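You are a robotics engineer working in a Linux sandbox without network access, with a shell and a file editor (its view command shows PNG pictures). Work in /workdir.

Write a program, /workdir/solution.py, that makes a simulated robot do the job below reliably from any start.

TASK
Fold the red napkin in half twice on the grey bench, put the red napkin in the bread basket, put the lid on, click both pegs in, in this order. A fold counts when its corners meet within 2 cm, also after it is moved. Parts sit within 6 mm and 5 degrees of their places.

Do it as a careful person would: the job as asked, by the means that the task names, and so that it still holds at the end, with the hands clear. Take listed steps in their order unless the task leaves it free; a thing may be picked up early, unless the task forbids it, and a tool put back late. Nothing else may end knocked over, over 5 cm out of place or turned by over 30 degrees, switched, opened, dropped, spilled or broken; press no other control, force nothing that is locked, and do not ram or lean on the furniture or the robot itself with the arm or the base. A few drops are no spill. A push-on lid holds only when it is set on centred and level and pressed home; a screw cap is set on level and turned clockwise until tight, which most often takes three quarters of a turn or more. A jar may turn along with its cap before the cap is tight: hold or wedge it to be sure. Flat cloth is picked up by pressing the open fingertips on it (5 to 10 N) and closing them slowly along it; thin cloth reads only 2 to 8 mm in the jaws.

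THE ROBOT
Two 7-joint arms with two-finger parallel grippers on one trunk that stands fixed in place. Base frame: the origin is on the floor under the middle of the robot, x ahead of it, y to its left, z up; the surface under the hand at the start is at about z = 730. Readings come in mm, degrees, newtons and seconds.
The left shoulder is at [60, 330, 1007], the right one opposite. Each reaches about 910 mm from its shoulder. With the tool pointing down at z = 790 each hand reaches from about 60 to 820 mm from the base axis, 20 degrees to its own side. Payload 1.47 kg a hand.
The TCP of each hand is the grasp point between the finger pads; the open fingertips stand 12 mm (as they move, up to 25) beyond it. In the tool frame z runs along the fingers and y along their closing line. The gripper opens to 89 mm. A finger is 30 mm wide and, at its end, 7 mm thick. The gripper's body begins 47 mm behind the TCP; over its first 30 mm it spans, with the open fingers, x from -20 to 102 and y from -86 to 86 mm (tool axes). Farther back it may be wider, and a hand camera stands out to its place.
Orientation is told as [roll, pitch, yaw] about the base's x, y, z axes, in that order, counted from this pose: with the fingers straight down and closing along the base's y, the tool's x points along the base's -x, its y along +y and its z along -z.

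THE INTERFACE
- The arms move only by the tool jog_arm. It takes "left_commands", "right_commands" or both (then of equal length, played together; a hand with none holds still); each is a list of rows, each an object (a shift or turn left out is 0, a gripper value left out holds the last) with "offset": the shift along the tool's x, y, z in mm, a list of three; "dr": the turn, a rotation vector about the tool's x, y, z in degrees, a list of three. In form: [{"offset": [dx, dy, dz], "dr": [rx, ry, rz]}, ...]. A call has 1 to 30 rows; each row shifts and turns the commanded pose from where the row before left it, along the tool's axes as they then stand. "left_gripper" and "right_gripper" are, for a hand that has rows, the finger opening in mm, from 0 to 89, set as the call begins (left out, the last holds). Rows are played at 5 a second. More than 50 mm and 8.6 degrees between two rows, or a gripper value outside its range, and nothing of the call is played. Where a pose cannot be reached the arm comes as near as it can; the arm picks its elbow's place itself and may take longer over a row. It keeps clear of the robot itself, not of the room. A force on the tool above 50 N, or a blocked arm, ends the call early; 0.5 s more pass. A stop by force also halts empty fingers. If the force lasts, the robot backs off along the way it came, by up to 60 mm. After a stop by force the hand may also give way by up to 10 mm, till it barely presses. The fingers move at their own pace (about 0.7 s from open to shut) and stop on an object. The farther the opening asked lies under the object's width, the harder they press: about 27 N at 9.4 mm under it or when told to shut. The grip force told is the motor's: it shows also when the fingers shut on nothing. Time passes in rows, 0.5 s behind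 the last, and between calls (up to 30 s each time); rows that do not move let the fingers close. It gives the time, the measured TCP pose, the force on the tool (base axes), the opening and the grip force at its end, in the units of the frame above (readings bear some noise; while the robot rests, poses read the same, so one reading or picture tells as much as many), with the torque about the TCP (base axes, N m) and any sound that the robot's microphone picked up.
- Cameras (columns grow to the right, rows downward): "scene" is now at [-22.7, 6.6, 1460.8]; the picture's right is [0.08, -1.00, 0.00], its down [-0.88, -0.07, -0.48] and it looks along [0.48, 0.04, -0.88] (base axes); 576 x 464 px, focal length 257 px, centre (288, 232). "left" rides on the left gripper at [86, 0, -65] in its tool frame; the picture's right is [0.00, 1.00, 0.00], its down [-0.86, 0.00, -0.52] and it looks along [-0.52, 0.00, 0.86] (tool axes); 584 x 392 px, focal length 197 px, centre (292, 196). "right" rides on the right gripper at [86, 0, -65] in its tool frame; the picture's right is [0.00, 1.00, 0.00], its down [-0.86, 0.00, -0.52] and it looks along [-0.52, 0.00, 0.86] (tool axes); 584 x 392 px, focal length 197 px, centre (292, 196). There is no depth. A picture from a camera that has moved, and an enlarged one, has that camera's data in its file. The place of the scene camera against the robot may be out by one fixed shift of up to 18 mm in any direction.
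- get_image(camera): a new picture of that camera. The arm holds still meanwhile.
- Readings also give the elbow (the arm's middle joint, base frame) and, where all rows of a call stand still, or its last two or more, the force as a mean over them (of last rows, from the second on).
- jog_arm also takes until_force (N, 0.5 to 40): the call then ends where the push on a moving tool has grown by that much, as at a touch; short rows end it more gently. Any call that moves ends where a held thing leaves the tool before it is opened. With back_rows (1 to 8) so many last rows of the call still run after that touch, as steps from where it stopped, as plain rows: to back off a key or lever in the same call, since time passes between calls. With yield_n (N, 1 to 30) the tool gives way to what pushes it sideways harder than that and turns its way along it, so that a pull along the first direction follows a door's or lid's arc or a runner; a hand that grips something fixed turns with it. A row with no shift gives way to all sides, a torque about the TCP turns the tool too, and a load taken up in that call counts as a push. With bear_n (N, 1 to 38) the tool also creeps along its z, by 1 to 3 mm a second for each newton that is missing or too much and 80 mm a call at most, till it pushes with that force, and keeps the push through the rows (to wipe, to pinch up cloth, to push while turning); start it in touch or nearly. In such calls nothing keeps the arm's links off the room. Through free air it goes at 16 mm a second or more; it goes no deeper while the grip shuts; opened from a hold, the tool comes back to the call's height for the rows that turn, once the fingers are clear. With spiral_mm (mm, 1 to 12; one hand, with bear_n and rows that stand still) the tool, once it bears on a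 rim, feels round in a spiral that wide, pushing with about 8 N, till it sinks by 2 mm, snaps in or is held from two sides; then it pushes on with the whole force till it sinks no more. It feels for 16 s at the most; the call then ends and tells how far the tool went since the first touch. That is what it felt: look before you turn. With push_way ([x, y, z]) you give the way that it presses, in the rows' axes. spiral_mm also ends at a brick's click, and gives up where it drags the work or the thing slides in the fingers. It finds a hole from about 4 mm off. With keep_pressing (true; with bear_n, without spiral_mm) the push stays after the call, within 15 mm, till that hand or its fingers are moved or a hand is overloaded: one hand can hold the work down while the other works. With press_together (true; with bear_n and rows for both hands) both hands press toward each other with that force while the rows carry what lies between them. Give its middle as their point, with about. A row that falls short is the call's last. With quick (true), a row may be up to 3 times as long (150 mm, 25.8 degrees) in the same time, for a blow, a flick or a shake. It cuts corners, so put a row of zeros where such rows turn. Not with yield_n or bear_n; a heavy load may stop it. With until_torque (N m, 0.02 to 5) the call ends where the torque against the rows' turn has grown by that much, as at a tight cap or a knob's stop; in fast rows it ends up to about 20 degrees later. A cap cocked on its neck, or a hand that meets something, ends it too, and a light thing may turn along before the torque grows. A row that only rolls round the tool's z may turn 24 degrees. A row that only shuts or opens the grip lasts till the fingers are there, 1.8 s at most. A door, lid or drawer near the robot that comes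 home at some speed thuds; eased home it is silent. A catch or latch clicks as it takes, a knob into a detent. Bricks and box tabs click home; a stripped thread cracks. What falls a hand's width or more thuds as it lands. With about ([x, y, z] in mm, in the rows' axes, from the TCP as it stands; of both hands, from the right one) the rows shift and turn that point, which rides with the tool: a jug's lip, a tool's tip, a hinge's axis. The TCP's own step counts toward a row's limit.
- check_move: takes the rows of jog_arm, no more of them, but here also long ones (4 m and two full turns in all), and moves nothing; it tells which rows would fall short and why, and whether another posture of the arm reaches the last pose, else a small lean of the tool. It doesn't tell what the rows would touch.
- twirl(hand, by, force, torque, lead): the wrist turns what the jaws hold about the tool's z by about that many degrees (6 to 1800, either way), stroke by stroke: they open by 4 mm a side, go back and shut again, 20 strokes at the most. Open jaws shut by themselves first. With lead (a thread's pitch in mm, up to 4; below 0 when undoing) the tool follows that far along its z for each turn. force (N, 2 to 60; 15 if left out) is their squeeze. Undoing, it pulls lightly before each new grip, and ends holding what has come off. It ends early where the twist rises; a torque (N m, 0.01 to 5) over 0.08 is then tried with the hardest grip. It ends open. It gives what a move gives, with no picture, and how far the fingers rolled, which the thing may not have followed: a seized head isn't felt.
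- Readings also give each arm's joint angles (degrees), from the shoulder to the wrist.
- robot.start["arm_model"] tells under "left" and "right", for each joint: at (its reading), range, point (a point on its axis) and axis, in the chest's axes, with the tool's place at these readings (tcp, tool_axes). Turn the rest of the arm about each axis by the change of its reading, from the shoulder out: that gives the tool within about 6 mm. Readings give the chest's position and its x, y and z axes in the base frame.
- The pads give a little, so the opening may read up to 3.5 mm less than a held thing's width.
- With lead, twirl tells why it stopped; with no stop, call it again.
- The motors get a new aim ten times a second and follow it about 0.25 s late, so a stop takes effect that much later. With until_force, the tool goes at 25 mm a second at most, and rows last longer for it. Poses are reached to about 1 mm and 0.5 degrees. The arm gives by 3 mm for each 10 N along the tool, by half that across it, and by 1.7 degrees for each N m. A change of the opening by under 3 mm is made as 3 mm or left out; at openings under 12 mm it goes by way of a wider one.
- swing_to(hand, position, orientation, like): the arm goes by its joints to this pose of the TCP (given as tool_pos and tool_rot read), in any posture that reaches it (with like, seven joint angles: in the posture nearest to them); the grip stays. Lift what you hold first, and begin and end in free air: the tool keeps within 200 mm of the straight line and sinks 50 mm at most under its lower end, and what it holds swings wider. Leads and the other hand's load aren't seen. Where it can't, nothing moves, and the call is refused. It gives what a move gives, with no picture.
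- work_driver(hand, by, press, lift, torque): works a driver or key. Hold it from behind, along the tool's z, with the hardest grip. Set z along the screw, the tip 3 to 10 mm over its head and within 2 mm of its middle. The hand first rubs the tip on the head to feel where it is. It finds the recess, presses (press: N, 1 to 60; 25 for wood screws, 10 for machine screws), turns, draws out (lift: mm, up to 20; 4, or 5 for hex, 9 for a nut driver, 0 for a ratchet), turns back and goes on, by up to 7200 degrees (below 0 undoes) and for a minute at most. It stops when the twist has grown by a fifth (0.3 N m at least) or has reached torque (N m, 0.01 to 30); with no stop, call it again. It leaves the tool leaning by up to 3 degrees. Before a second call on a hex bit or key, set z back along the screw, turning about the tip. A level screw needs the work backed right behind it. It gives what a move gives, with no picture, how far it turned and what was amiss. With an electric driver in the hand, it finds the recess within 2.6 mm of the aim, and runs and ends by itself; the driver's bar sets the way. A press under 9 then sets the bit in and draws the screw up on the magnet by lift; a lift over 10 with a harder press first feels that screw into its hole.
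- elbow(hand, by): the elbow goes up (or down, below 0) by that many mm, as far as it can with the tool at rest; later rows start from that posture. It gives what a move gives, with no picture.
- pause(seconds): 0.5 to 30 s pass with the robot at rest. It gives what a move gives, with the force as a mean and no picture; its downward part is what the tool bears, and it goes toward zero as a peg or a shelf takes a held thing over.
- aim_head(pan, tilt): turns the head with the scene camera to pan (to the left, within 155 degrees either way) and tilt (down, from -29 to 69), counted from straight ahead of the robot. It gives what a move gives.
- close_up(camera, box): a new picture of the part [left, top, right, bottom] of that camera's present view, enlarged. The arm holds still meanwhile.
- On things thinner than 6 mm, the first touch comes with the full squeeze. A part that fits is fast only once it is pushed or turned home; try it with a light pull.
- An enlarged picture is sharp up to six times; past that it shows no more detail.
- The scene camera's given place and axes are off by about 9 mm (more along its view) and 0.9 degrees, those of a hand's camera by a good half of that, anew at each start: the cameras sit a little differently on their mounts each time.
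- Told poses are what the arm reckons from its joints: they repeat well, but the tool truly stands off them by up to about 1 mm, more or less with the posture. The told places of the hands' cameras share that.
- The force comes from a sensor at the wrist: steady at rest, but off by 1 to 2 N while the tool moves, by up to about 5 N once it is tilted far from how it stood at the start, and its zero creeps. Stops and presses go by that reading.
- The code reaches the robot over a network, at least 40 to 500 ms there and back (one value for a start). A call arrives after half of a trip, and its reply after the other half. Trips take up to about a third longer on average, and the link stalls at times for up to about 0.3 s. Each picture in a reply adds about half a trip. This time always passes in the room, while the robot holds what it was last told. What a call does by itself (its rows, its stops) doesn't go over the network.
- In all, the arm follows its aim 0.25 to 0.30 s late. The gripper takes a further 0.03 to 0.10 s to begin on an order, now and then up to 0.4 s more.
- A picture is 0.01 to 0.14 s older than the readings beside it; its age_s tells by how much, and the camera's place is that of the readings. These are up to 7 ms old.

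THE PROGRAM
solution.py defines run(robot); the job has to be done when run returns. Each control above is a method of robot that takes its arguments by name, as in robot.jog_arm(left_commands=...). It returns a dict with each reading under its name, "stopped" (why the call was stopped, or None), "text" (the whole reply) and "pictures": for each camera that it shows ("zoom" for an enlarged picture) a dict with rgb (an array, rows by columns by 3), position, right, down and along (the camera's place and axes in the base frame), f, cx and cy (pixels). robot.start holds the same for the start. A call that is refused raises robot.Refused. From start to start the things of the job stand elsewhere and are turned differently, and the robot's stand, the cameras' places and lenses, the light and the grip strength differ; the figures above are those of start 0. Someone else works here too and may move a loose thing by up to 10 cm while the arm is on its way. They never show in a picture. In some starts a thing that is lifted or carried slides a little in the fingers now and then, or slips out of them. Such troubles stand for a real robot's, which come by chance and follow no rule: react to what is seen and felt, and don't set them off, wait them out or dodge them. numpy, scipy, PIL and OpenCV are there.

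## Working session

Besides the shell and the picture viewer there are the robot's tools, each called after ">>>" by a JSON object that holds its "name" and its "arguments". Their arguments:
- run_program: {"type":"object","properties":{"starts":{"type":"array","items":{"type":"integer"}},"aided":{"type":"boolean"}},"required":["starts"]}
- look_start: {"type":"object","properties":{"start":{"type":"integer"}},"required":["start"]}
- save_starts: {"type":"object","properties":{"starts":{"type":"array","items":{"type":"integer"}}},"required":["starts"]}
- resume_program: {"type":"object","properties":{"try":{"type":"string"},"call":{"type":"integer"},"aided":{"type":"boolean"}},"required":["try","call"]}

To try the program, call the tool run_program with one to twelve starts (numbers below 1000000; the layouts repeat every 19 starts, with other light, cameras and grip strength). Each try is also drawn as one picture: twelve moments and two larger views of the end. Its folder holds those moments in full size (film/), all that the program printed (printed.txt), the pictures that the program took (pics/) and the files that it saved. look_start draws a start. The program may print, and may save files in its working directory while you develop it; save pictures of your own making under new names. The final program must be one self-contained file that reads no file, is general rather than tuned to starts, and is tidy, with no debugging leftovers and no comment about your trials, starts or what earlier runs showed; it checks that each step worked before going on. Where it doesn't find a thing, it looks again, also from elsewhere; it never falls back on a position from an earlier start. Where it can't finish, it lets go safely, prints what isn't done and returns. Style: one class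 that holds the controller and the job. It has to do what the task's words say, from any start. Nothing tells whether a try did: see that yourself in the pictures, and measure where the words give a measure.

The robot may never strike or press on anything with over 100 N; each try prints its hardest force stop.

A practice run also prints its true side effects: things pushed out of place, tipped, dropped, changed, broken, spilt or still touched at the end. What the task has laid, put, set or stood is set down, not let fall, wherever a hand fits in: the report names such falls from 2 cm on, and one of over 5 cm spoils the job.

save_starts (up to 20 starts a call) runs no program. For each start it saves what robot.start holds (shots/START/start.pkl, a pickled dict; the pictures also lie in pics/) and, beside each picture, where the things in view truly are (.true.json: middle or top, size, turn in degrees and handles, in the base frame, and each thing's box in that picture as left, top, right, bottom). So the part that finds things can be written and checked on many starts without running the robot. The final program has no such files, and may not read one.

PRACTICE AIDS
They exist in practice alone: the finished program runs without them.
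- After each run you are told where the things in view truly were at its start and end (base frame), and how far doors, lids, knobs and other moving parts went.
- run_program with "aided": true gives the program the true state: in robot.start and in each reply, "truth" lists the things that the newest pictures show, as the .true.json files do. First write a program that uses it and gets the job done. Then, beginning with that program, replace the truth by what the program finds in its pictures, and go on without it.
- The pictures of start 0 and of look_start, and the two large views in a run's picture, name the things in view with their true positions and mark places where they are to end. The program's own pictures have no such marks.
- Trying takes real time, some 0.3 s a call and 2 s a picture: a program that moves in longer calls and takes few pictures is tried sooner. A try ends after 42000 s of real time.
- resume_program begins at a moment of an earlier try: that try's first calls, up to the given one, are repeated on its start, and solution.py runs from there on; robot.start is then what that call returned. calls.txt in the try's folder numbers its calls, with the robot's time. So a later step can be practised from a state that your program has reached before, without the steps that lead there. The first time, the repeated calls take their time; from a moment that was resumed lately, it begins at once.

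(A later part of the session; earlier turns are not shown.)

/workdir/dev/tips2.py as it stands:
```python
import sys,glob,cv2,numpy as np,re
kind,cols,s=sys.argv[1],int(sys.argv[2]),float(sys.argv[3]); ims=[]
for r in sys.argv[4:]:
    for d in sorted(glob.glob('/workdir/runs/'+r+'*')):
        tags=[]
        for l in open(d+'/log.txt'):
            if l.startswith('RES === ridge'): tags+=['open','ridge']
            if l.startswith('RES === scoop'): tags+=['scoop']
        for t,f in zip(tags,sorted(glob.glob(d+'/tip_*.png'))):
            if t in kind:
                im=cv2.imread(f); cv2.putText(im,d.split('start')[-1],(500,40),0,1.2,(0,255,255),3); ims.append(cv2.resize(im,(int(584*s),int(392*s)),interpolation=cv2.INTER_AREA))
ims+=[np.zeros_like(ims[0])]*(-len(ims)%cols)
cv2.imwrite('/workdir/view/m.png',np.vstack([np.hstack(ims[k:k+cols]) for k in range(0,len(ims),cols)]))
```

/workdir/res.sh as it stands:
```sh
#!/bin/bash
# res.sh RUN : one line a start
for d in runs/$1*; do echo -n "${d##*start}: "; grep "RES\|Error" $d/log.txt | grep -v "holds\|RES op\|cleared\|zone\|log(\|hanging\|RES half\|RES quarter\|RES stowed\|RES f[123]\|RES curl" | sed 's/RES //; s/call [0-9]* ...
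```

```bash
cd /workdir; ./res.sh 116 | cut -c1-1100
```

```text
54: p0s 0.3|p1 0.66|p1s 0.74|p2 0.98|p2s 1.0|curl c3 true 2.0 seen 2 dir 45|curl c1 true 4.0 seen 5 dir -135|half true 3 seen 11|ridge 2.9 4.0|quarter true 10 seen 10|scoop 45.2|scoop 12.4|!not all layers of the napkin were caught|quarter true 11 seen 10|scoop 46.4|scoop 11.5|!not all layers of the napkin were caught|quarter true 12 seen 12|scoop 46.4|scoop 7.9|stowed true 33 seen 99|p0s 0.3|TOP|p1 0.46|p2 0.91|p2s 0.93|p3 0.97|p3s 0.98|curl c1 true 1.0 seen 8 dir -45|curl c3 true 2.0 seen 2 dir 135|half true 4 seen 13|ridge 2.9 2.0|!the ridge in the napkin was missed|half true 24 seen 99|TOP|
55: p0s 0.31|p1 0.8|p1s 0.99|curl c1 true 3.0 seen 5 dir -43|curl c3 true 1.0 seen 10 dir 137|half true 10 seen 8|ridge 3.5 2.9|quarter true 38 seen 33|TOP|p1 0.46|TOP|p2 0.45|TOP|p3 0.48|TOP|p4 0.67|p4s 0.67|p5 0.88|p5s 0.92|p6 0.97|curl c1 true 1.0 seen 6 dir 44|curl c3 true 5.0 seen 14 dir -136|FLIP|p7 0.97|curl c3 true 1.0 seen 11 dir -45|FLIP|p8 0.99|curl c1 true 6.0 seen 10 dir -43|curl c3 true 9.0 seen 8 dir 137|half true 14 seen 6|ridge 3.5 3.5|quarter true 16 seen 9|scoop 46.1|scoop 4.5|stowed true 32 seen 20|part True min 70|!the lid does not sink onto the basket|part True min 78|!something slipped out of a hand|part True min 84|part True min 91|PRINT The job is done.|
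56: p0s 0.27|p1 0.56|p2 0.77|p2s 0.92|PLOUGH|p2g 0.92|p3 0.97|curl c1 true 2.0 seen 3 dir 45|curl c3 true 1.0 seen 12 dir -135|FLIP|p4 0.89|p4s 0.91|p5 0.99|curl c3 true 1.0 seen 5 dir -43|curl c1 true 13.0 seen 13 dir 137|FLIP|p6 0.91|p6s 0.91|p7 0.99|curl c3 true 4.0 seen 19 dir -50|FLIP|!a hand does not get to its place|p8s 0.99|curl c3 true 4.0 seen 18 dir -50|FLIP|p9 0.97|curl c1 true 19.0 seen 15 dir -43|curl c3 true 1.0 seen 21 dir 137|FLIP|p10 0.9|p10s 0.91|p11 0.97|p11s 1.0|PLOUGH|p11g 1.0|curl c1 true 1.0 seen 7 dir -45|curl c3 true 5.0 seen 5 dir 135|half true 7 seen 11|ridge 3.2 3.2|!it found no way there; nothing moved|quarter true 14 seen 9|scoop 46.4|scoop 12.4|!not all layers of the napkin were caught|quarter true 13 seen 10|scoop 46.4|scoop 12.4|!not all layers of the napkin were caught|quarter true 19 seen 99|TOP|
58: p0s 0.26|p1 0.68|p1s 0.81|p2 0.95|p2s 0.98|curl c3 true 2.0 seen 4 dir 46|curl c1 true 3.0 seen 4 dir -134|half true 3 seen 10|ridge 2.9 12.3|!the ridge in the napkin was missed|half true 4 seen 99|TOP|p1 0.45|TOP|p2 0.32|TOP|p3 0.46|p4 0.81|p4s 0.97|PLOUGH|p4g 0.98|FLIP|p5 0.99|curl c1 true 5.0 seen 3 dir 41|curl c3 true 20.0 seen 23 dir -139|FLIP|p6 0.96|p6s 0.98|PLOUGH|p6g 0.98|FLIP|p7 0.9|p7s 0.91|
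59: p0s 0.32|p1 0.7|p1s 0.94|p2 0.96|curl c1 true 1.0 seen 13 dir -44|FLIP|p3 0.89|p3s 0.9|p4 0.98|curl c3 true 16.0 seen 15 dir 45|FLIP|p5 1.0|p5s 1.0|PLOUGH|p5g 1.0|FLIP|p6 1.0|p6s 1.0|PLOUGH|p6g 1.0|curl c1 true 14.0 seen 13 dir -45|FLIP|p7 0.99|p7s 1.0|PLOUGH|p7g 1.0|FLIP|p8 0.9|p8s 0.92|p9 0.9|p9s 0.89|p10 0.89|p10s 0.89|p11 0.89|p11s 0.9|p12 0.89|p12s 0.92|p13 0.9|
60: p0s 0.2|!the peg was missed|p0s 0.2|p1 0.38|p2 0.46|p3 0.81|p3s 0.86|p4 0.97|curl c1 true 16.0 seen 18 dir 46|FLIP|p5 0.99|curl c3 true 2.0 seen 3 dir 45|curl c1 true 1.0 seen 15 dir -135|FLIP|p6 0.95|p6s 0.98|PLOUGH|p6g 0.94|FLIP|p7 0.99|curl c1 true 1.0 seen 10 dir 47|curl c3 true 8.0 seen 7 dir -133|half true 8 seen 10|ridge 3.6 3.6|quarter true 16 seen 11|scoop 44.1|scoop 3.6|stowed true 31 seen 12|part True min 48|!the lid does not sink onto the basket|part True min 53|!something slipped out of a hand|part True min 62|part True min 66|PRINT The job is done.|
61: p0s 0.3|p1 0.37|p2 0.59|p2s 0.67|p3 0.92|p3s 0.98|curl c3 true 1.0 seen 1 dir 45|curl c1 true 1.0 seen 6 dir -135|half true 34 seen 13|ridge 3.9 3.5|quarter true 35 seen 8|scoop 42.9|scoop 13.3|!not all layers of the napkin were caught|quarter true 30 seen 10|scoop 44.9|scoop 12.5|!not all layers of the napkin were caught|quarter true 31 seen 15|scoop 46.4|scoop 12.1|!not all layers of the napkin were caught|quarter true 31 seen 18|TOP|p1 0.24|TOP|p2 0.31|
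62: p0s 0.32|p1 0.8|p1s 0.85|p2 0.97|p2s 1.0|curl c3 true 2.0 seen 2 dir 45|curl c1 true 1.0 seen 11 dir -135|FLIP|!the napkin was not caught|p3s 0.86|p4 0.78|p4s 0.85|p5 0.97|curl c3 true 1.0 seen 6 dir -41|curl c1 true 2.0 seen 15 dir 139|FLIP|p6 0.97|curl c3 true 16.0 seen 20 dir -43|FLIP|p7 0.97|p7s 0.97|PLOUGH|p7g 0.98|FLIP|p8 0.99|p8s 1.0|PLOUGH|p8g 1.0|curl c1 true 11.0 seen 8 dir 44|curl c3 true 17.0 seen 15 dir -136|half true 9 seen 15|ridge 4.3 4.0|quarter true 25 seen 19|TOP|p1 0.49|TOP|p2 0.49|TOP|
63: p0s 0.27|p1 0.37|p2 0.76|p2s 0.89|p3 0.97|p3s 0.98|curl c3 true 1.0 seen 2 dir -45|curl c1 true 25.0 seen 28 dir 135|FLIP|p4 0.9|p4s 0.9|p5 0.89|p5s 0.91|p6 1.0|curl c1 true 1.0 seen 15 dir 45|FLIP|p7 1.0|curl c3 true 3.0 seen 2 dir -46|curl c1 true 19.0 seen 19 dir 134|FLIP|p8 0.91|p8s 0.91|p9 0.97|p9s 0.98|PLOUGH|p9g 0.98|curl c3 true 1.0 seen 11 dir -45|curl c1 true 13.0 seen 14 dir 135|half true 21 seen 17|ridge 2.8 3.7|quarter true 13 seen 10|scoop 43.7|scoop 12.7|!not all layers of the napkin were caught|quarter true 14 seen 12|scoop 45.9|scoop 4.7|stowed true 19 seen 17|part True min 69|!the knob was missed|part True min 74|part True min 78|part True min 83|PRINT The job is done.|
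64: p0s 0.31|p1 0.6|p1s 0.79|p2 1.0|curl c1 true 13.0 seen 12 dir 44|FLIP|p3 0.99|curl c3 true 16.0 seen 12 dir -42|FLIP|p4 0.99|p4s 0.98|PLOUGH|p4g 0.98|FLIP|p5 0.89|p5s 0.91|p6 0.97|p6s 1.0|curl c1 true 9.0 seen 8 dir 45|curl c3 true 13.0 seen 17 dir -135|FLIP|p7 0.98|curl c1 true 10.0 seen 9 dir 44|curl c3 true 1.0 seen 8 dir -136|half true 17 seen 19|TOP|p1 0.43|TOP|p2 0.46|TOP|p3 0.49|TOP|p4 0.44|TOP|p5 0.59|p5s 0.61|p6 0.92|
65: p0s 0.3|p1 0.96|curl c3 true 2.0 seen 1 dir 44|curl c1 true 1.0 seen 4 dir -136|half true 8 seen 7|ridge 3.2 2.1|quarter true 121 seen 99|TOP|p1 0.21|TOP|p2 0.33|p3 0.46|p4 0.88|p4s 0.88|p5 0.95|p5s 0.95|p6 0.96|p6s 0.98|curl c3 true 1.0 seen 6 dir 44|curl c1 true 1.0 seen 2 dir -136|half true 6 seen 18|TOP|p1 0.49|TOP|p2 0.5|TOP|
66: p0s 0.28|p1 0.8|p1s 0.97|curl c1 true 1.0 seen 5 dir -47|curl c3 true 1.0 seen 4 dir 133|half true 9 seen 17|TOP|p1 0.96|p1s 0.99|curl c1 true 6.0 seen 8 dir -44|curl c3 true 1.0 seen 8 dir 136|half true 10 seen 20|TOP|p1 0.45|TOP|p2 0.47|TOP|p3 0.46|TOP|p4 0.48|TOP|p5 0.48|TOP|p6 0.51|TOP|p7 0.73|p7s 0.88|p8 0.96|p8s 0.98|PLOUGH|p8g 0.98|curl c1 true 15.0 seen 16 dir 45|FLIP|
```

```bash
cd /workdir; python3 dev/tips2.py scoop 6 .45 116
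```

```text
(no output)
```

View /workdir/view/m.png

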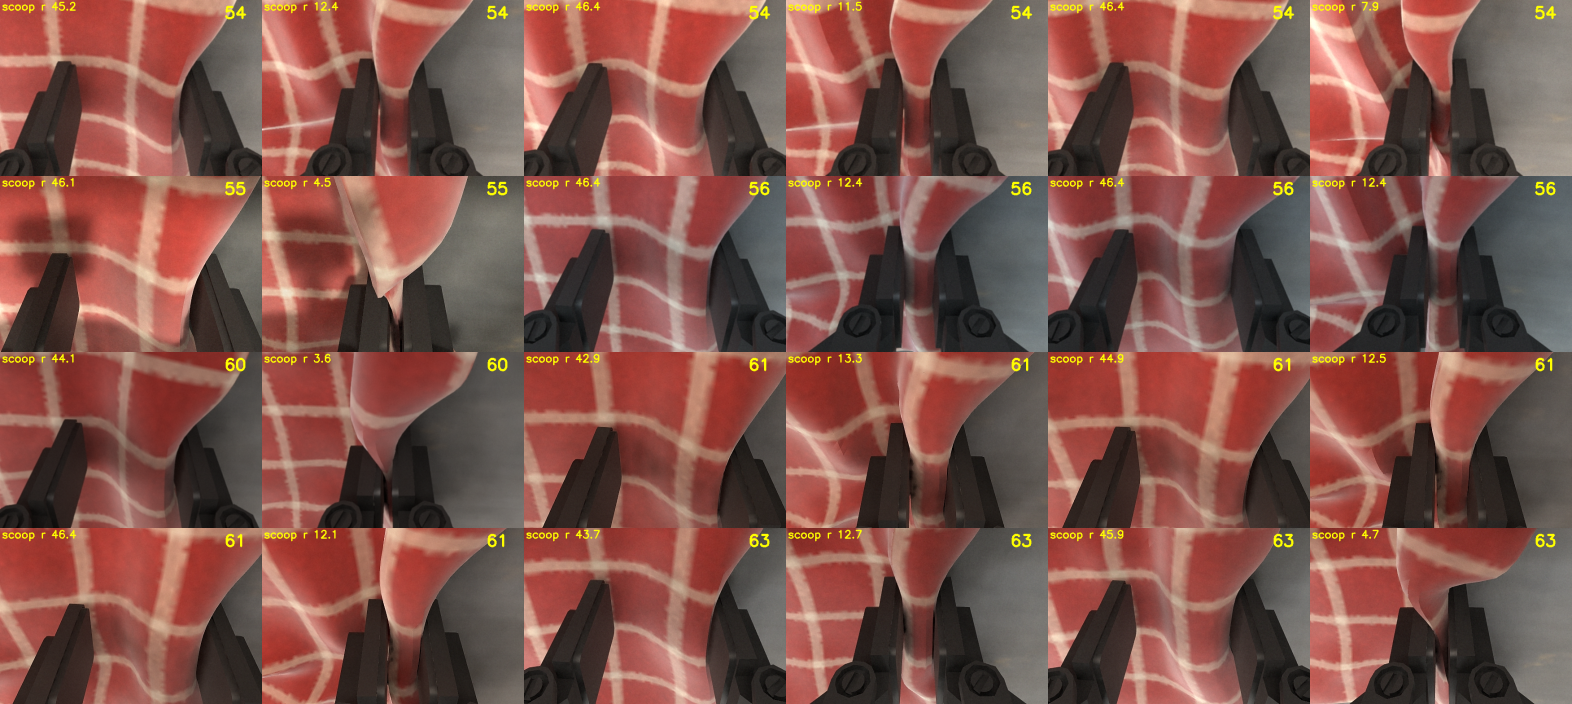

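```bash
cd /workdir; python3 dev/tips2.py open,ridge 6 .45 116; for r in 100 101 102 103 104 105 106 107; do echo == $r; grep "RES" runs/${r}_start19/log.txt | grep -v "RES step\|RES pressed\|holds\|RES op" | cut -c1-150 | tail -12; done
```

```text
== 100
RES right 2.0 7.9
== 101
RES right 2.8 27.8
== 102
RES right 3.2 7.9
== 103
RES right 1.6 28.2
== 104
RES f1 call 2 t 359 sides 343 1 340 2 diag 342 341 open 0.52 top 12.0
RES half call 2 t 359 sides 343 1 340 2 diag 342 341 open 0.52 top 12.0
RES === half true 2 seen 8
RES === ridge 3.2 4.0
RES hanging [[695, 109, 33], [689, 102, 34], [688, 100, 37], [698, 108, 39]] max 12 open 0.06 top 204.0 op 4.0 3.2
RES f2 call 21 t 407 sides 6 12 10 4 diag 14 6 open 0.26 top 13.0
RES quarter call 21 t 407 sides 6 12 10 4 diag 14 6 open 0.26 top 13.0
RES === quarter true 14 seen 7
RES === scoop 4.4
RES f2 call 36 t 444 sides 5 6 6 9 diag 10 9 open 0.25 top 32.0
RES stowed call 38 t 447 sides 5 6 6 9 diag 10 9 open 0.25 top 32.0
RES === stowed true 10 seen 13
== 105
RES f1 call 2 t 359 sides 343 1 340 2 diag 342 341 open 0.52 top 12.0
RES half call 2 t 359 sides 343 1 340 2 diag 342 341 open 0.52 top 12.0
RES === half true 2 seen 8
RES === ridge 3.2 3.6
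RES hanging [[688, 103, 31], [682, 99, 34], [682, 100, 39], [692, 102, 36]] max 10 open 0.05 top 205.0 op 3.6 3.2
RES f2 call 37 t 444 sides 5 10 11 3 diag 13 3 open 0.26 top 16.0
RES quarter call 37 t 444 sides 5 10 11 3 diag 13 3 open 0.26 top 16.0
RES === quarter true 13 seen 5
RES === scoop 3.2
== 106
RES [537.8  12.1 730. ] (176.373291015625, 174.76953125) 183.6986937522888
RES before  13 mean [614.  99. 732.] (-1,4,0) (3,1,0) (-1,-8,0) (0,2,1) op 46.4
RES shut op 4.4 lean [-0.7  7.3] F [-1.3  1.9 -7.7] cop -11 tips [3.4 4.3 2.9 2.  3.3 4.2 2.8 1.9]
RES lifted  13 mean [616.  98. 732.] (-1,5,0) (3,1,0) (-2,-7,0) (0,1,1) op 4.4
== 107
RES === scoop 3.6
```

View /workdir/view/m.png

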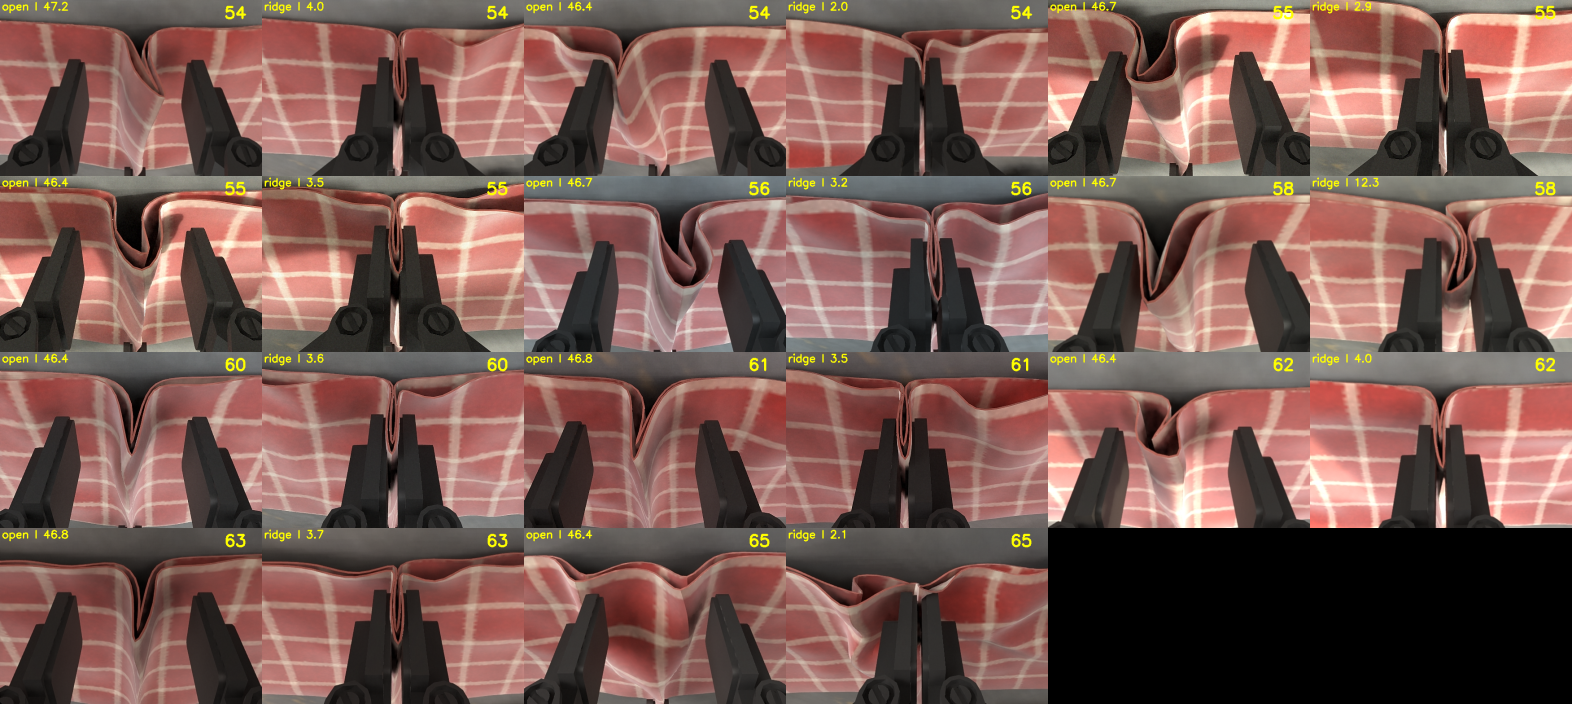

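```bash
cd /workdir; ls -lt --time-style=+%d_%H:%M dev/*.py | awk '{print $6,$7}' | head -70 | tr '\n' ' '; echo; for d in $(ls -d runs/0[6-9]* runs/10[0-7]*); do n=$(ls -d runs/${d:5:3}_* | wc -l); if [ $n -le 1 ]; then echo "== $d $(stat -c %y $d/log.txt 2>/dev/null| cut -c9-16)"; grep "RES" $d/log.txt 2>/dev/null | grep -v "RES step\|RES pressed\|holds\|RES op" | cut -c1-130 | tail -5; fi; done 2>/dev/null | tail -190
```

```text
29_19:23 dev/p1.py 29_18:26 dev/t6.py 29_18:26 dev/debug.py 29_18:26 dev/m2.py 29_18:18 dev/t5.py 29_18:18 dev/t4.py 29_18:17 dev/t3.py 29_18:17 dev/t2.py 29_18:10 dev/t1.py 29_18:08 dev/tips2.py 29_16:39 dev/z3.py 29_16:34 dev/z2.py 29_16:20 dev/z1.py 29_15:36 dev/y2.py 29_15:29 dev/cop.py 29_15:07 dev/v.py 29_14:29 dev/y1.py 29_14:18 dev/f2.py 29_13:12 dev/t14.py 29_13:08 dev/t23.py 29_13:07 dev/t22.py 29_13:07 dev/t21.py 29_13:06 dev/t20.py 29_13:04 dev/curls.py 29_12:47 dev/x2.py 29_12:21 dev/film.py 29_12:21 dev/x1.py 29_11:26 dev/zoomc.py 29_11:26 dev/layers.py 29_11:23 dev/seq.py 29_11:21 dev/corn.py 29_11:20 dev/pre.py 29_10:20 dev/mock.py 29_10:20 dev/m1.py 29_10:20 dev/ed.py 29_10:00 dev/k5.py 29_08:13 dev/k4.py 29_08:02 dev/tipsheet.py 29_07:32 dev/k3.py 29_06:28 dev/tags.py 29_05:36 dev/t13.py 29_05:36 dev/k2.py 29_05:11 dev/kb.py 29_02:17 dev/t12.py 29_02:14 dev/t11.py 29_01:26 dev/sheet.py 29_00:13 dev/t10.py 29_00:00 dev/t9.py 28_23:59 dev/joints.py 28_23:13 dev/looks.py 28_23:12 dev/cv.py 28_23:05 dev/k1.py 28_22:38 dev/r4.py 28_22:35 dev/r5.py 28_20:51 dev/r3.py 28_20:50 dev/t8.py 28_20:32 dev/r2.py 28_20:31 dev/t7.py 28_20:30 dev/off.py 28_20:20 dev/r1.py 28_20:16 dev/lib.py 28_20:12 dev/cal2.py 28_20:10 dev/cal.py 28_20:07 dev/sill.py 28_20:07 dev/dat.py 28_20:04 dev/s1.py 28_19:56 dev/e20.py 28_19:56 dev/base.py 28_19:52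 dev/e19.py 28_19:48 dev/e18.py 
RES H [[620, 166, 1], [619, 162, 1], [320, -12, 8], [322, -8, 4]] max 348 open 0.51 top 12.0 op 43.7 43.7
RES pinched [[604, 153, 1], [598, 143, 3], [334, -3, 8], [331, 0, 5]] max 312 open 0.46 top 32.0 op 3.3 1.9
RES lifted [[557, 128, 1], [552, 119, 1], [387, 23, 6], [378, 26, 4]] max 206 open 0.32 top 119.0 op 3.3 1.9
RES hanging [[668, 146, 1], [709, 78, 29], [675, 86, 21], [610, 193, 5]] max 153 open 0.12 top 196.0 op 3.3 1.9
== runs/065_start21 29 07:54
RES lifted [[647, -14, 1], [639, -18, 3], [483, -121, 1], [487, -115, 1]] max 195 open 0.31 top 120.0 op 3.1 2.4
RES hanging [[721, -22, 1], [741, -75, 25], [729, -76, 22], [680, 18, 7]] max 112 open 0.1 top 196.0 op 3.1 2.0
RES laid [[700, -14, 1], [679, -74, 2], [675, -82, 3], [669, 19, 1]] max 101 open 0.27 top 43.0 op 3.1 2.0
RES quarter call 19 t 250 sides 62 10 101 45 diag 72 93 open 0.28 top 35.0
RES Q [[700, -14, 1], [681, -74, 2], [675, -82, 2], [669, 19, 1]] max 101 open 0.28 top 35.0 op 32.0 32.0
== runs/066_start30 29 07:58
RES lifted [[669, -25, 1], [662, -30, 17], [508, -128, 1], [509, -124, 1]] max 191 open 0.3 top 118.0 op 4.1 3.2
RES hanging [[753, -83, 18], [794, -79, 41], [733, -88, 25], [750, -87, 22]] max 63 open 0.07 top 197.0 op 4.1 3.2
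RES laid [[707, -84, 4], [694, -85, 25], [696, -95, 4], [705, -87, 3]] max 24 open 0.25 top 41.0 op 4.1 3.2
RES quarter call 19 t 250 sides 24 23 12 3 diag 15 24 open 0.26 top 25.0
RES Q [[707, -84, 4], [694, -85, 25], [696, -95, 4], [705, -87, 3]] max 24 open 0.26 top 25.0 op 32.1 32.4
== runs/067_start21 29 08:07
RES 0 50 9 moved [-14. -18.  23.  21.] 5.1 2.0
RES -100 84 9 moved [-8. -5. 50. 39.] 6.8 4.1
== runs/068_start21 29 08:19
RES lifted [[638, -15, 1], [619, -34, 1], [503, -113, 1], [501, -111, 1]] max 167 open 0.26 top 134.0 op 2.7 2.7
RES hanging [[718, -59, 1], [756, -88, 31], [722, -88, 26], [718, -74, 27]] max 56 open 0.07 top 197.0 op 2.7 2.7
RES laid [[711, -64, 1], [676, -88, 5], [669, -92, 1], [674, -83, 1]] max 50 open 0.25 top 53.0 op 2.7 2.7
RES quarter call 21 t 251 sides 42 9 9 42 diag 50 6 open 0.28 top 21.0
RES Q [[711, -64, 1], [676, -88, 6], [669, -92, 1], [674, -84, 1]] max 50 open 0.28 top 21.0 op 32.6 32.6
== runs/069_start28 29 08:25
RES H [[620, 166, 1], [619, 162, 1], [320, -12, 8], [322, -8, 4]] max 348 open 0.51 top 12.0 op 43.7 43.7
RES pinched [[600, 163, 1], [590, 144, 3], [356, 4, 7], [354, 5, 4]] max 292 open 0.42 top 39.0 op 4.1 3.0
RES lifted [[553, 131, 1], [540, 110, 1], [414, 29, 4], [416, 31, 3]] max 172 open 0.25 top 133.0 op 4.1 3.0
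RES hanging [[673, 86, 1], [701, 51, 34], [664, 53, 29], [685, 54, 29]] max 55 open 0.07 top 196.0 op 4.1 3.0
RES laid [[659, 83, 1], [627, 56, 3], [619, 51, 1], [624, 53, 1]] max 51 open 0.25 top 52.0 op 4.1 3.0
== runs/070_start30 29 08:31
RES lifted [[666, -5, 1], [655, -18, 15], [527, -117, 1], [523, -112, 1]] max 178 open 0.27 top 128.0 op 3.2 10.5
RES hanging [[756, 3, 1], [795, -74, 32], [749, -81, 19], [713, -39, 1]] max 94 open 0.09 top 193.0 op 3.2 2.4
RES laid [[730, 19, 21], [702, -79, 21], [698, -90, 8], [703, -39, 1]] max 114 open 0.25 top 53.0 op 3.2 2.4
RES quarter call 21 t 249 sides 100 19 51 66 diag 113 44 open 0.27 top 31.0
RES Q [[731, 18, 20], [701, -78, 23], [698, -90, 8], [703, -39, 1]] max 113 open 0.27 top 31.0 op 32.1 32.4
== runs/071_start21 29 08:36
RES 72 20 0 28 moved [-36. -37.  36.  36.] [ 7.  5. -1.  2.]
RES hanging z [ 1. 35. 33. 35.] u [47. 79. 83. 82.] 9.9 3.1
== runs/072_start28 29 08:41
RES 72 20 0 28 moved [-35. -35.  36.  35.] [ 1.  1. -0.  1.]
RES hanging z [31. 35. 35. 33.] u [81. 85. 84. 80.] 4.8 3.7
== runs/073_start30 29 08:43
RES 72 20 0 28 moved [-51. -45.  35.  32.] [17. 11. -1. -1.]
RES hanging z [33. 55. 33. 34.] u [87. 81. 84. 81.] 3.2 3.5
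== runs/074_start21 29 08:48
RES 33 20 0 28 moved [ -8. -17.  18.  18.] [-4. -2.  2.  3.]
RES hanging z [ 1. 20. 15.  8.] u [16. 79. 80.  7.] 4.8 2.4
== runs/075_start28 29 08:52
RES 33 20 0 28 moved [-18. -19.  20.  19.] [6. 5. 5. 5.]
RES hanging z [14. 31. 23. 16.] u [83. 92. 88. 81.] 5.2 2.2
== runs/076_start30 29 08:57
RES 33 20 0 28 moved [ -4. -18.  19.   9.] [-10.  -5.   1.   0.]
RES hanging z [ 2. 28. 13.  1.] u [ 0. 75. 75. 12.] 1.6 1.9
== runs/077_start21 29 09:03
RES left moved [-7. -7. 13. 13.] [-21. -21. -20. -17.] 10.5
RES 68 20 0 30 moved [-23. -41.  52.  46.] [-7.  2.  9.  6.]
RES hanging z [ 1. 35. 45.  6.] u [ 2. 80. 83.  5.] 10.5 2.4
== runs/078_start28 29 09:08
RES left moved [-9. -9.  9.  8.] [-35. -35. -26. -24.] 4.1
RES 68 20 0 30 moved [-30. -54.  45.  34.] [-16.  -8.   6.  -3.]
RES hanging z [ 3. 39. 36. 14.] u [54. 83. 84. 64.] 4.1 8.9
== runs/079_start30 29 09:13
RES left moved [-5. -9. 16. 12.] [-19. -18. -20. -17.] 10.8
RES 68 20 0 30 moved [-27. -48.  56.  52.] [ 1.  3. 10. 11.]
RES hanging z [11. 48. 48. 50.] u [78. 86. 92. 87.] 10.8 3.5
== runs/080_start21 29 09:23
RES drag 40.0 [-33. -32.  27.  27.] [-28. -28. -31. -27.] 2.7
RES drag 80 [-45. -44.  41.  41.] [-57. -59. -59. -56.] 2.7
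RES moved [-46. -61.  43.  45.] [-57. -53. -60. -57.]
RES hanging z [47. 71. 42. 47.] u [105. 107.  99.  98.] 2.7 11.9
== runs/081_start28 29 09:30
RES drag 40.0 [-37. -38.  31.  30.] [-22. -23. -27. -25.] 3.7
RES drag 80 [-53. -55.  49.  49.] [-48. -49. -52. -52.] 3.7
RES moved [-64. -68.  61.  60.] [-45. -46. -49. -47.]
RES hanging z [61. 68. 63. 63.] u [110. 113. 110. 111.] 3.7 3.7
== runs/082_start30 29 09:36
RES drag 40.0 [-36. -37.  30.  26.] [-22. -24. -27. -24.] 4.3
RES drag 80 [-51. -51.  48.  45.] [-52. -54. -53. -51.] 4.3
RES moved [-69. -95.  62.  58.] [-44. -46. -49. -46.]
RES hanging z [ 67. 102.  74.  68.] u [111.  93. 118. 112.] 4.3 6.5
== runs/083_start21 29 09:44
RES drag [-25. -25.  22.  21.] [-20. -21. -20. -17.] 4.1
RES moved [-47. -45.  42.  39.] [-4. -7. -6. -6.]
RES hanging z [35. 46. 40. 39.] u [98. 96. 93. 92.] 4.1 3.1
== runs/084_start28 29 09:50
RES drag [-22. -24.  18.  17.] [-17. -17. -20. -17.] 3.3
RES moved [-32. -42.  40.  25.] [ -9.  -3.  -4. -11.]
RES hanging z [26. 45. 43. 26.] u [ 89. 102.  96.  84.] 3.3 3.3
== runs/085_start30 29 09:54
RES drag [-30. -31.  16.  14.] [-19. -20. -21. -20.] 3.2
RES moved [-31. -40.  40.  19.] [-19. -15.  -4. -17.]
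RES hanging z [25. 57. 42. 28.] u [78. 85. 94. 77.] 3.2 3.2
== runs/086_start21 29 10:02
RES 48 12 27 38 12 48 Q0 [ 179.  171. -173. -169.] [80. 82. 84. 82.]
RES drag [-30. -29.  22.  21.] [-30. -31. -31. -28.] 2.7
RES moved [-44. -42.  40.  35.] [-19. -23. -20. -19.]
RES hanging z [42. 54. 48. 46.] u [101.  99. 101.  97.] 2.7 3.1
== runs/087_start28 29 10:07
RES 48 12 27 38 17 48 Q0 [ 176.  174. -172. -169.] [78. 81. 85. 82.]
RES drag [-28. -29.  23.  22.] [-22. -21. -25. -23.] 3.7
RES moved [-46. -41.  42.  38.] [-12. -15. -15. -15.]
RES hanging z [44. 50. 54. 45.] u [ 99. 106. 105.  99.] 3.7 3.3
== runs/088_start30 29 10:11
RES 48 12 27 46 17 40 Q0 [ 179.  165. -172. -164.] [76. 75. 82. 80.]
RES drag [-31. -32.  26.  23.] [-37. -37. -34. -33.] 2.7
RES moved [-46. -41.  38.  33.] [-29. -33. -27. -27.]
RES hanging z [45. 66. 52. 50.] u [ 94.  93. 100.  97.] 2.7 3.2
== runs/090_start24 29 11:49
RES (60, 45) 21 mean -130 9 (-6,-7,-3) (-2,2,-3) (-1,1,3) (11,2,3) op 3.6
RES (108, 25) 22 mean -90 8 (-7,-6,-3) (-2,2,-3) (-2,1,2) (11,1,3) op 3.6
RES (95, 10) 21 mean -96 8 (-6,-7,-3) (-2,2,-3) (-2,1,2) (10,2,3) op 3.6
RES left    20 mean -97 8 (-6,-7,-3) (-1,3,-3) (-1,1,2) (10,1,4) op 49.6
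RES stowed call 31 t 219 sides 20 12 5 11 diag 11 13 open 0.21 top 49.0
== runs/091_start24 29 11:54
RES (0, 135) 23 mean -166 38 (13,-5,0) (-3,4,-5) (-5,6,-4) (-4,-4,9) op 3.1
RES (60, 65) 39 mean -128 6 (3,-25,2) (-3,10,-1) (-4,13,-1) (4,1,0) op 3.1
RES (95, 10) 36 mean -95 6 (4,-23,0) (-4,11,-1) (-6,11,-1) (6,0,3) op 3.1
RES left    36 mean -97 6 (4,-23,-1) (-4,11,-1) (-6,11,-1) (6,0,3) op 50.4
RES stowed call 31 t 222 sides 24 17 2 36 diag 36 16 open 0.2 top 48.0
== runs/092_start24 29 12:02
RES off     30 mean -105 9 (-7,-15,-4) (0,0,-4) (0,12,4) (7,3,4) op 0.0
RES stowed call 39 t 232 sides 25 12 15 17 diag 30 11 open 0.22 top 46.0
RES slid    31 mean -124 8 (-7,-15,-3) (0,0,-2) (0,13,3) (6,2,3) op 0.0
RES off     30 mean -123 9 (-7,-15,-4) (0,0,-4) (0,12,4) (7,3,4) op 0.0
RES stowed call 51 t 247 sides 25 12 15 17 diag 30 11 open 0.23 top 43.0
== runs/093_start24 29 12:07
RES (0, 30) 41 mean -175 17 (11,6,-15) (5,5,-3) (-7,-2,1) (-8,-9,16) op 3.1
RES (60, 22) 24 mean -137 19 (-2,7,7) (1,6,1) (-3,-2,-1) (5,-11,-7) op 3.1
RES (95, 10) 32 mean -102 7 (-8,12,-2) (1,5,-1) (-1,-3,2) (8,-14,2) op 3.1
RES left    31 mean -102 7 (-8,12,-2) (1,5,-1) (-1,-4,2) (8,-13,2) op 49.9
RES stowed call 29 t 218 sides 31 13 10 11 diag 18 21 open 0.22 top 47.0
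== runs/094_start24 29 12:15
RES (-40, 75) 22 mean -164 7 (0,-1,-6) (-1,3,-5) (-2,1,-4) (4,-3,15) op 2.9
RES (30, 50, 5) 20 mean -103 7 (-4,0,-2) (-4,3,-2) (-5,1,2) (14,-4,2) op 2.9
RES (66, 10, 10) 20 mean -76 7 (-3,0,-2) (-5,3,-2) (-5,1,1) (13,-4,2) op 2.9
RES left    18 mean -78 7 (-2,0,-2) (-4,3,-2) (-5,1,2) (12,-3,2) op 39.6
RES stowed call 29 t 214 sides 15 18 4 4 diag 5 18 open 0.26 top 28.0
== runs/095_start24 29 12:20
RES turned  20 mean -350 3 (-1,-1,-2) (-2,6,-2) (-3,4,2) (7,-10,2) op 11.2
RES (30, 50, 5) 25 mean -112 21 (-4,2,-3) (-5,4,3) (-4,2,6) (13,-9,-6) op 11.2
RES (56, 10, 10) 29 mean -94 8 (-2,1,-3) (-7,4,-3) (-7,2,2) (17,-9,3) op 11.2
RES left    28 mean -105 8 (-2,2,-3) (-6,4,-3) (-7,2,2) (16,-9,3) op 40.0
RES stowed call 28 t 217 sides 23 27 6 5 diag 8 28 open 0.27 top 25.0
== runs/096_start24 29 12:25
RES turned  10 mean -286 3 (-2,-1,-2) (4,2,-2) (0,2,0) (-1,-4,3) op 7.6
RES (30, 50, 5) 10 mean -90 7 (-3,0,-2) (2,2,-2) (1,3,1) (0,-5,3) op 7.6
RES (66, 10, 10) 11 mean -68 8 (-1,0,-3) (1,3,-3) (0,3,2) (-1,-5,4) op 7.6
RES left    11 mean -68 8 (-1,0,-3) (1,3,-3) (0,3,2) (-1,-5,4) op 39.6
RES stowed call 24 t 211 sides 8 8 5 5 diag 6 11 open 0.27 top 16.0
== runs/097_start25 29 12:45
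RES b call 24 t 192 sides 339 338 340 334 diag 481 473 open 1.0 top 16.0
RES astride z [1.0, 15.0, 1.0, 6.0] diag 449 [660. -81.]
RES pinched 1.6 z [1.0, 19.0, 1.0, 6.0] diag 444 [656. -79.]
RES after pinch z [1.0, 17.0, 1.0, 6.0] diag 460 [670. -87.]
RES c call 38 t 216 sides 331 327 340 334 diag 481 460 open 0.99 top 17.0
== runs/098_start25 29 13:01
RES astride z [1.0, 1.0, 1.0, 6.0] diag 472 [ 714. -155.]
RES pinched 2.4 z [1.0, 0.0, 4.0, 6.0] diag 437 [ 700. -148.]
RES after pinch z [1.0, 1.0, 5.0, 6.0] diag 442 [ 698. -157.]
RES stretched z [1.0, 2.0, 1.0, 6.0] diag 469 [ 733. -181.]
RES c call 59 t 302 sides 338 332 297 337 diag 453 469 open 0.96 top 32.0
== runs/100_start19 29 15:04
RES right 2.0 7.9
== runs/101_start19 29 15:15
RES right 2.8 27.8
== runs/102_start19 29 15:22
RES right 3.2 7.9
== runs/103_start19 29 15:27
RES right 1.6 28.2
== runs/104_start19 29 15:57
RES === quarter true 14 seen 7
RES === scoop 4.4
RES f2 call 36 t 444 sides 5 6 6 9 diag 10 9 open 0.25 top 32.0
RES stowed call 38 t 447 sides 5 6 6 9 diag 10 9 open 0.25 top 32.0
RES === stowed true 10 seen 13
== runs/105_start19 29 16:12
RES hanging [[688, 103, 31], [682, 99, 34], [682, 100, 39], [692, 102, 36]] max 10 open 0.05 top 205.0 op 3.6 3.2
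RES f2 call 37 t 444 sides 5 10 11 3 diag 13 3 open 0.26 top 16.0
RES quarter call 37 t 444 sides 5 10 11 3 diag 13 3 open 0.26 top 16.0
RES === quarter true 13 seen 5
RES === scoop 3.2
== runs/106_start19 29 16:33
RES [537.8  12.1 730. ] (176.373291015625, 174.76953125) 183.6986937522888
RES before  13 mean [614.  99. 732.] (-1,4,0) (3,1,0) (-1,-8,0) (0,2,1) op 46.4
RES shut op 4.4 lean [-0.7  7.3] F [-1.3  1.9 -7.7] cop -11 tips [3.4 4.3 2.9 2.  3.3 4.2 2.8 1.9]
RES lifted  13 mean [616.  98. 732.] (-1,5,0) (3,1,0) (-2,-7,0) (0,1,1) op 4.4
== runs/107_start19 29 16:36
RES === scoop 3.6
```

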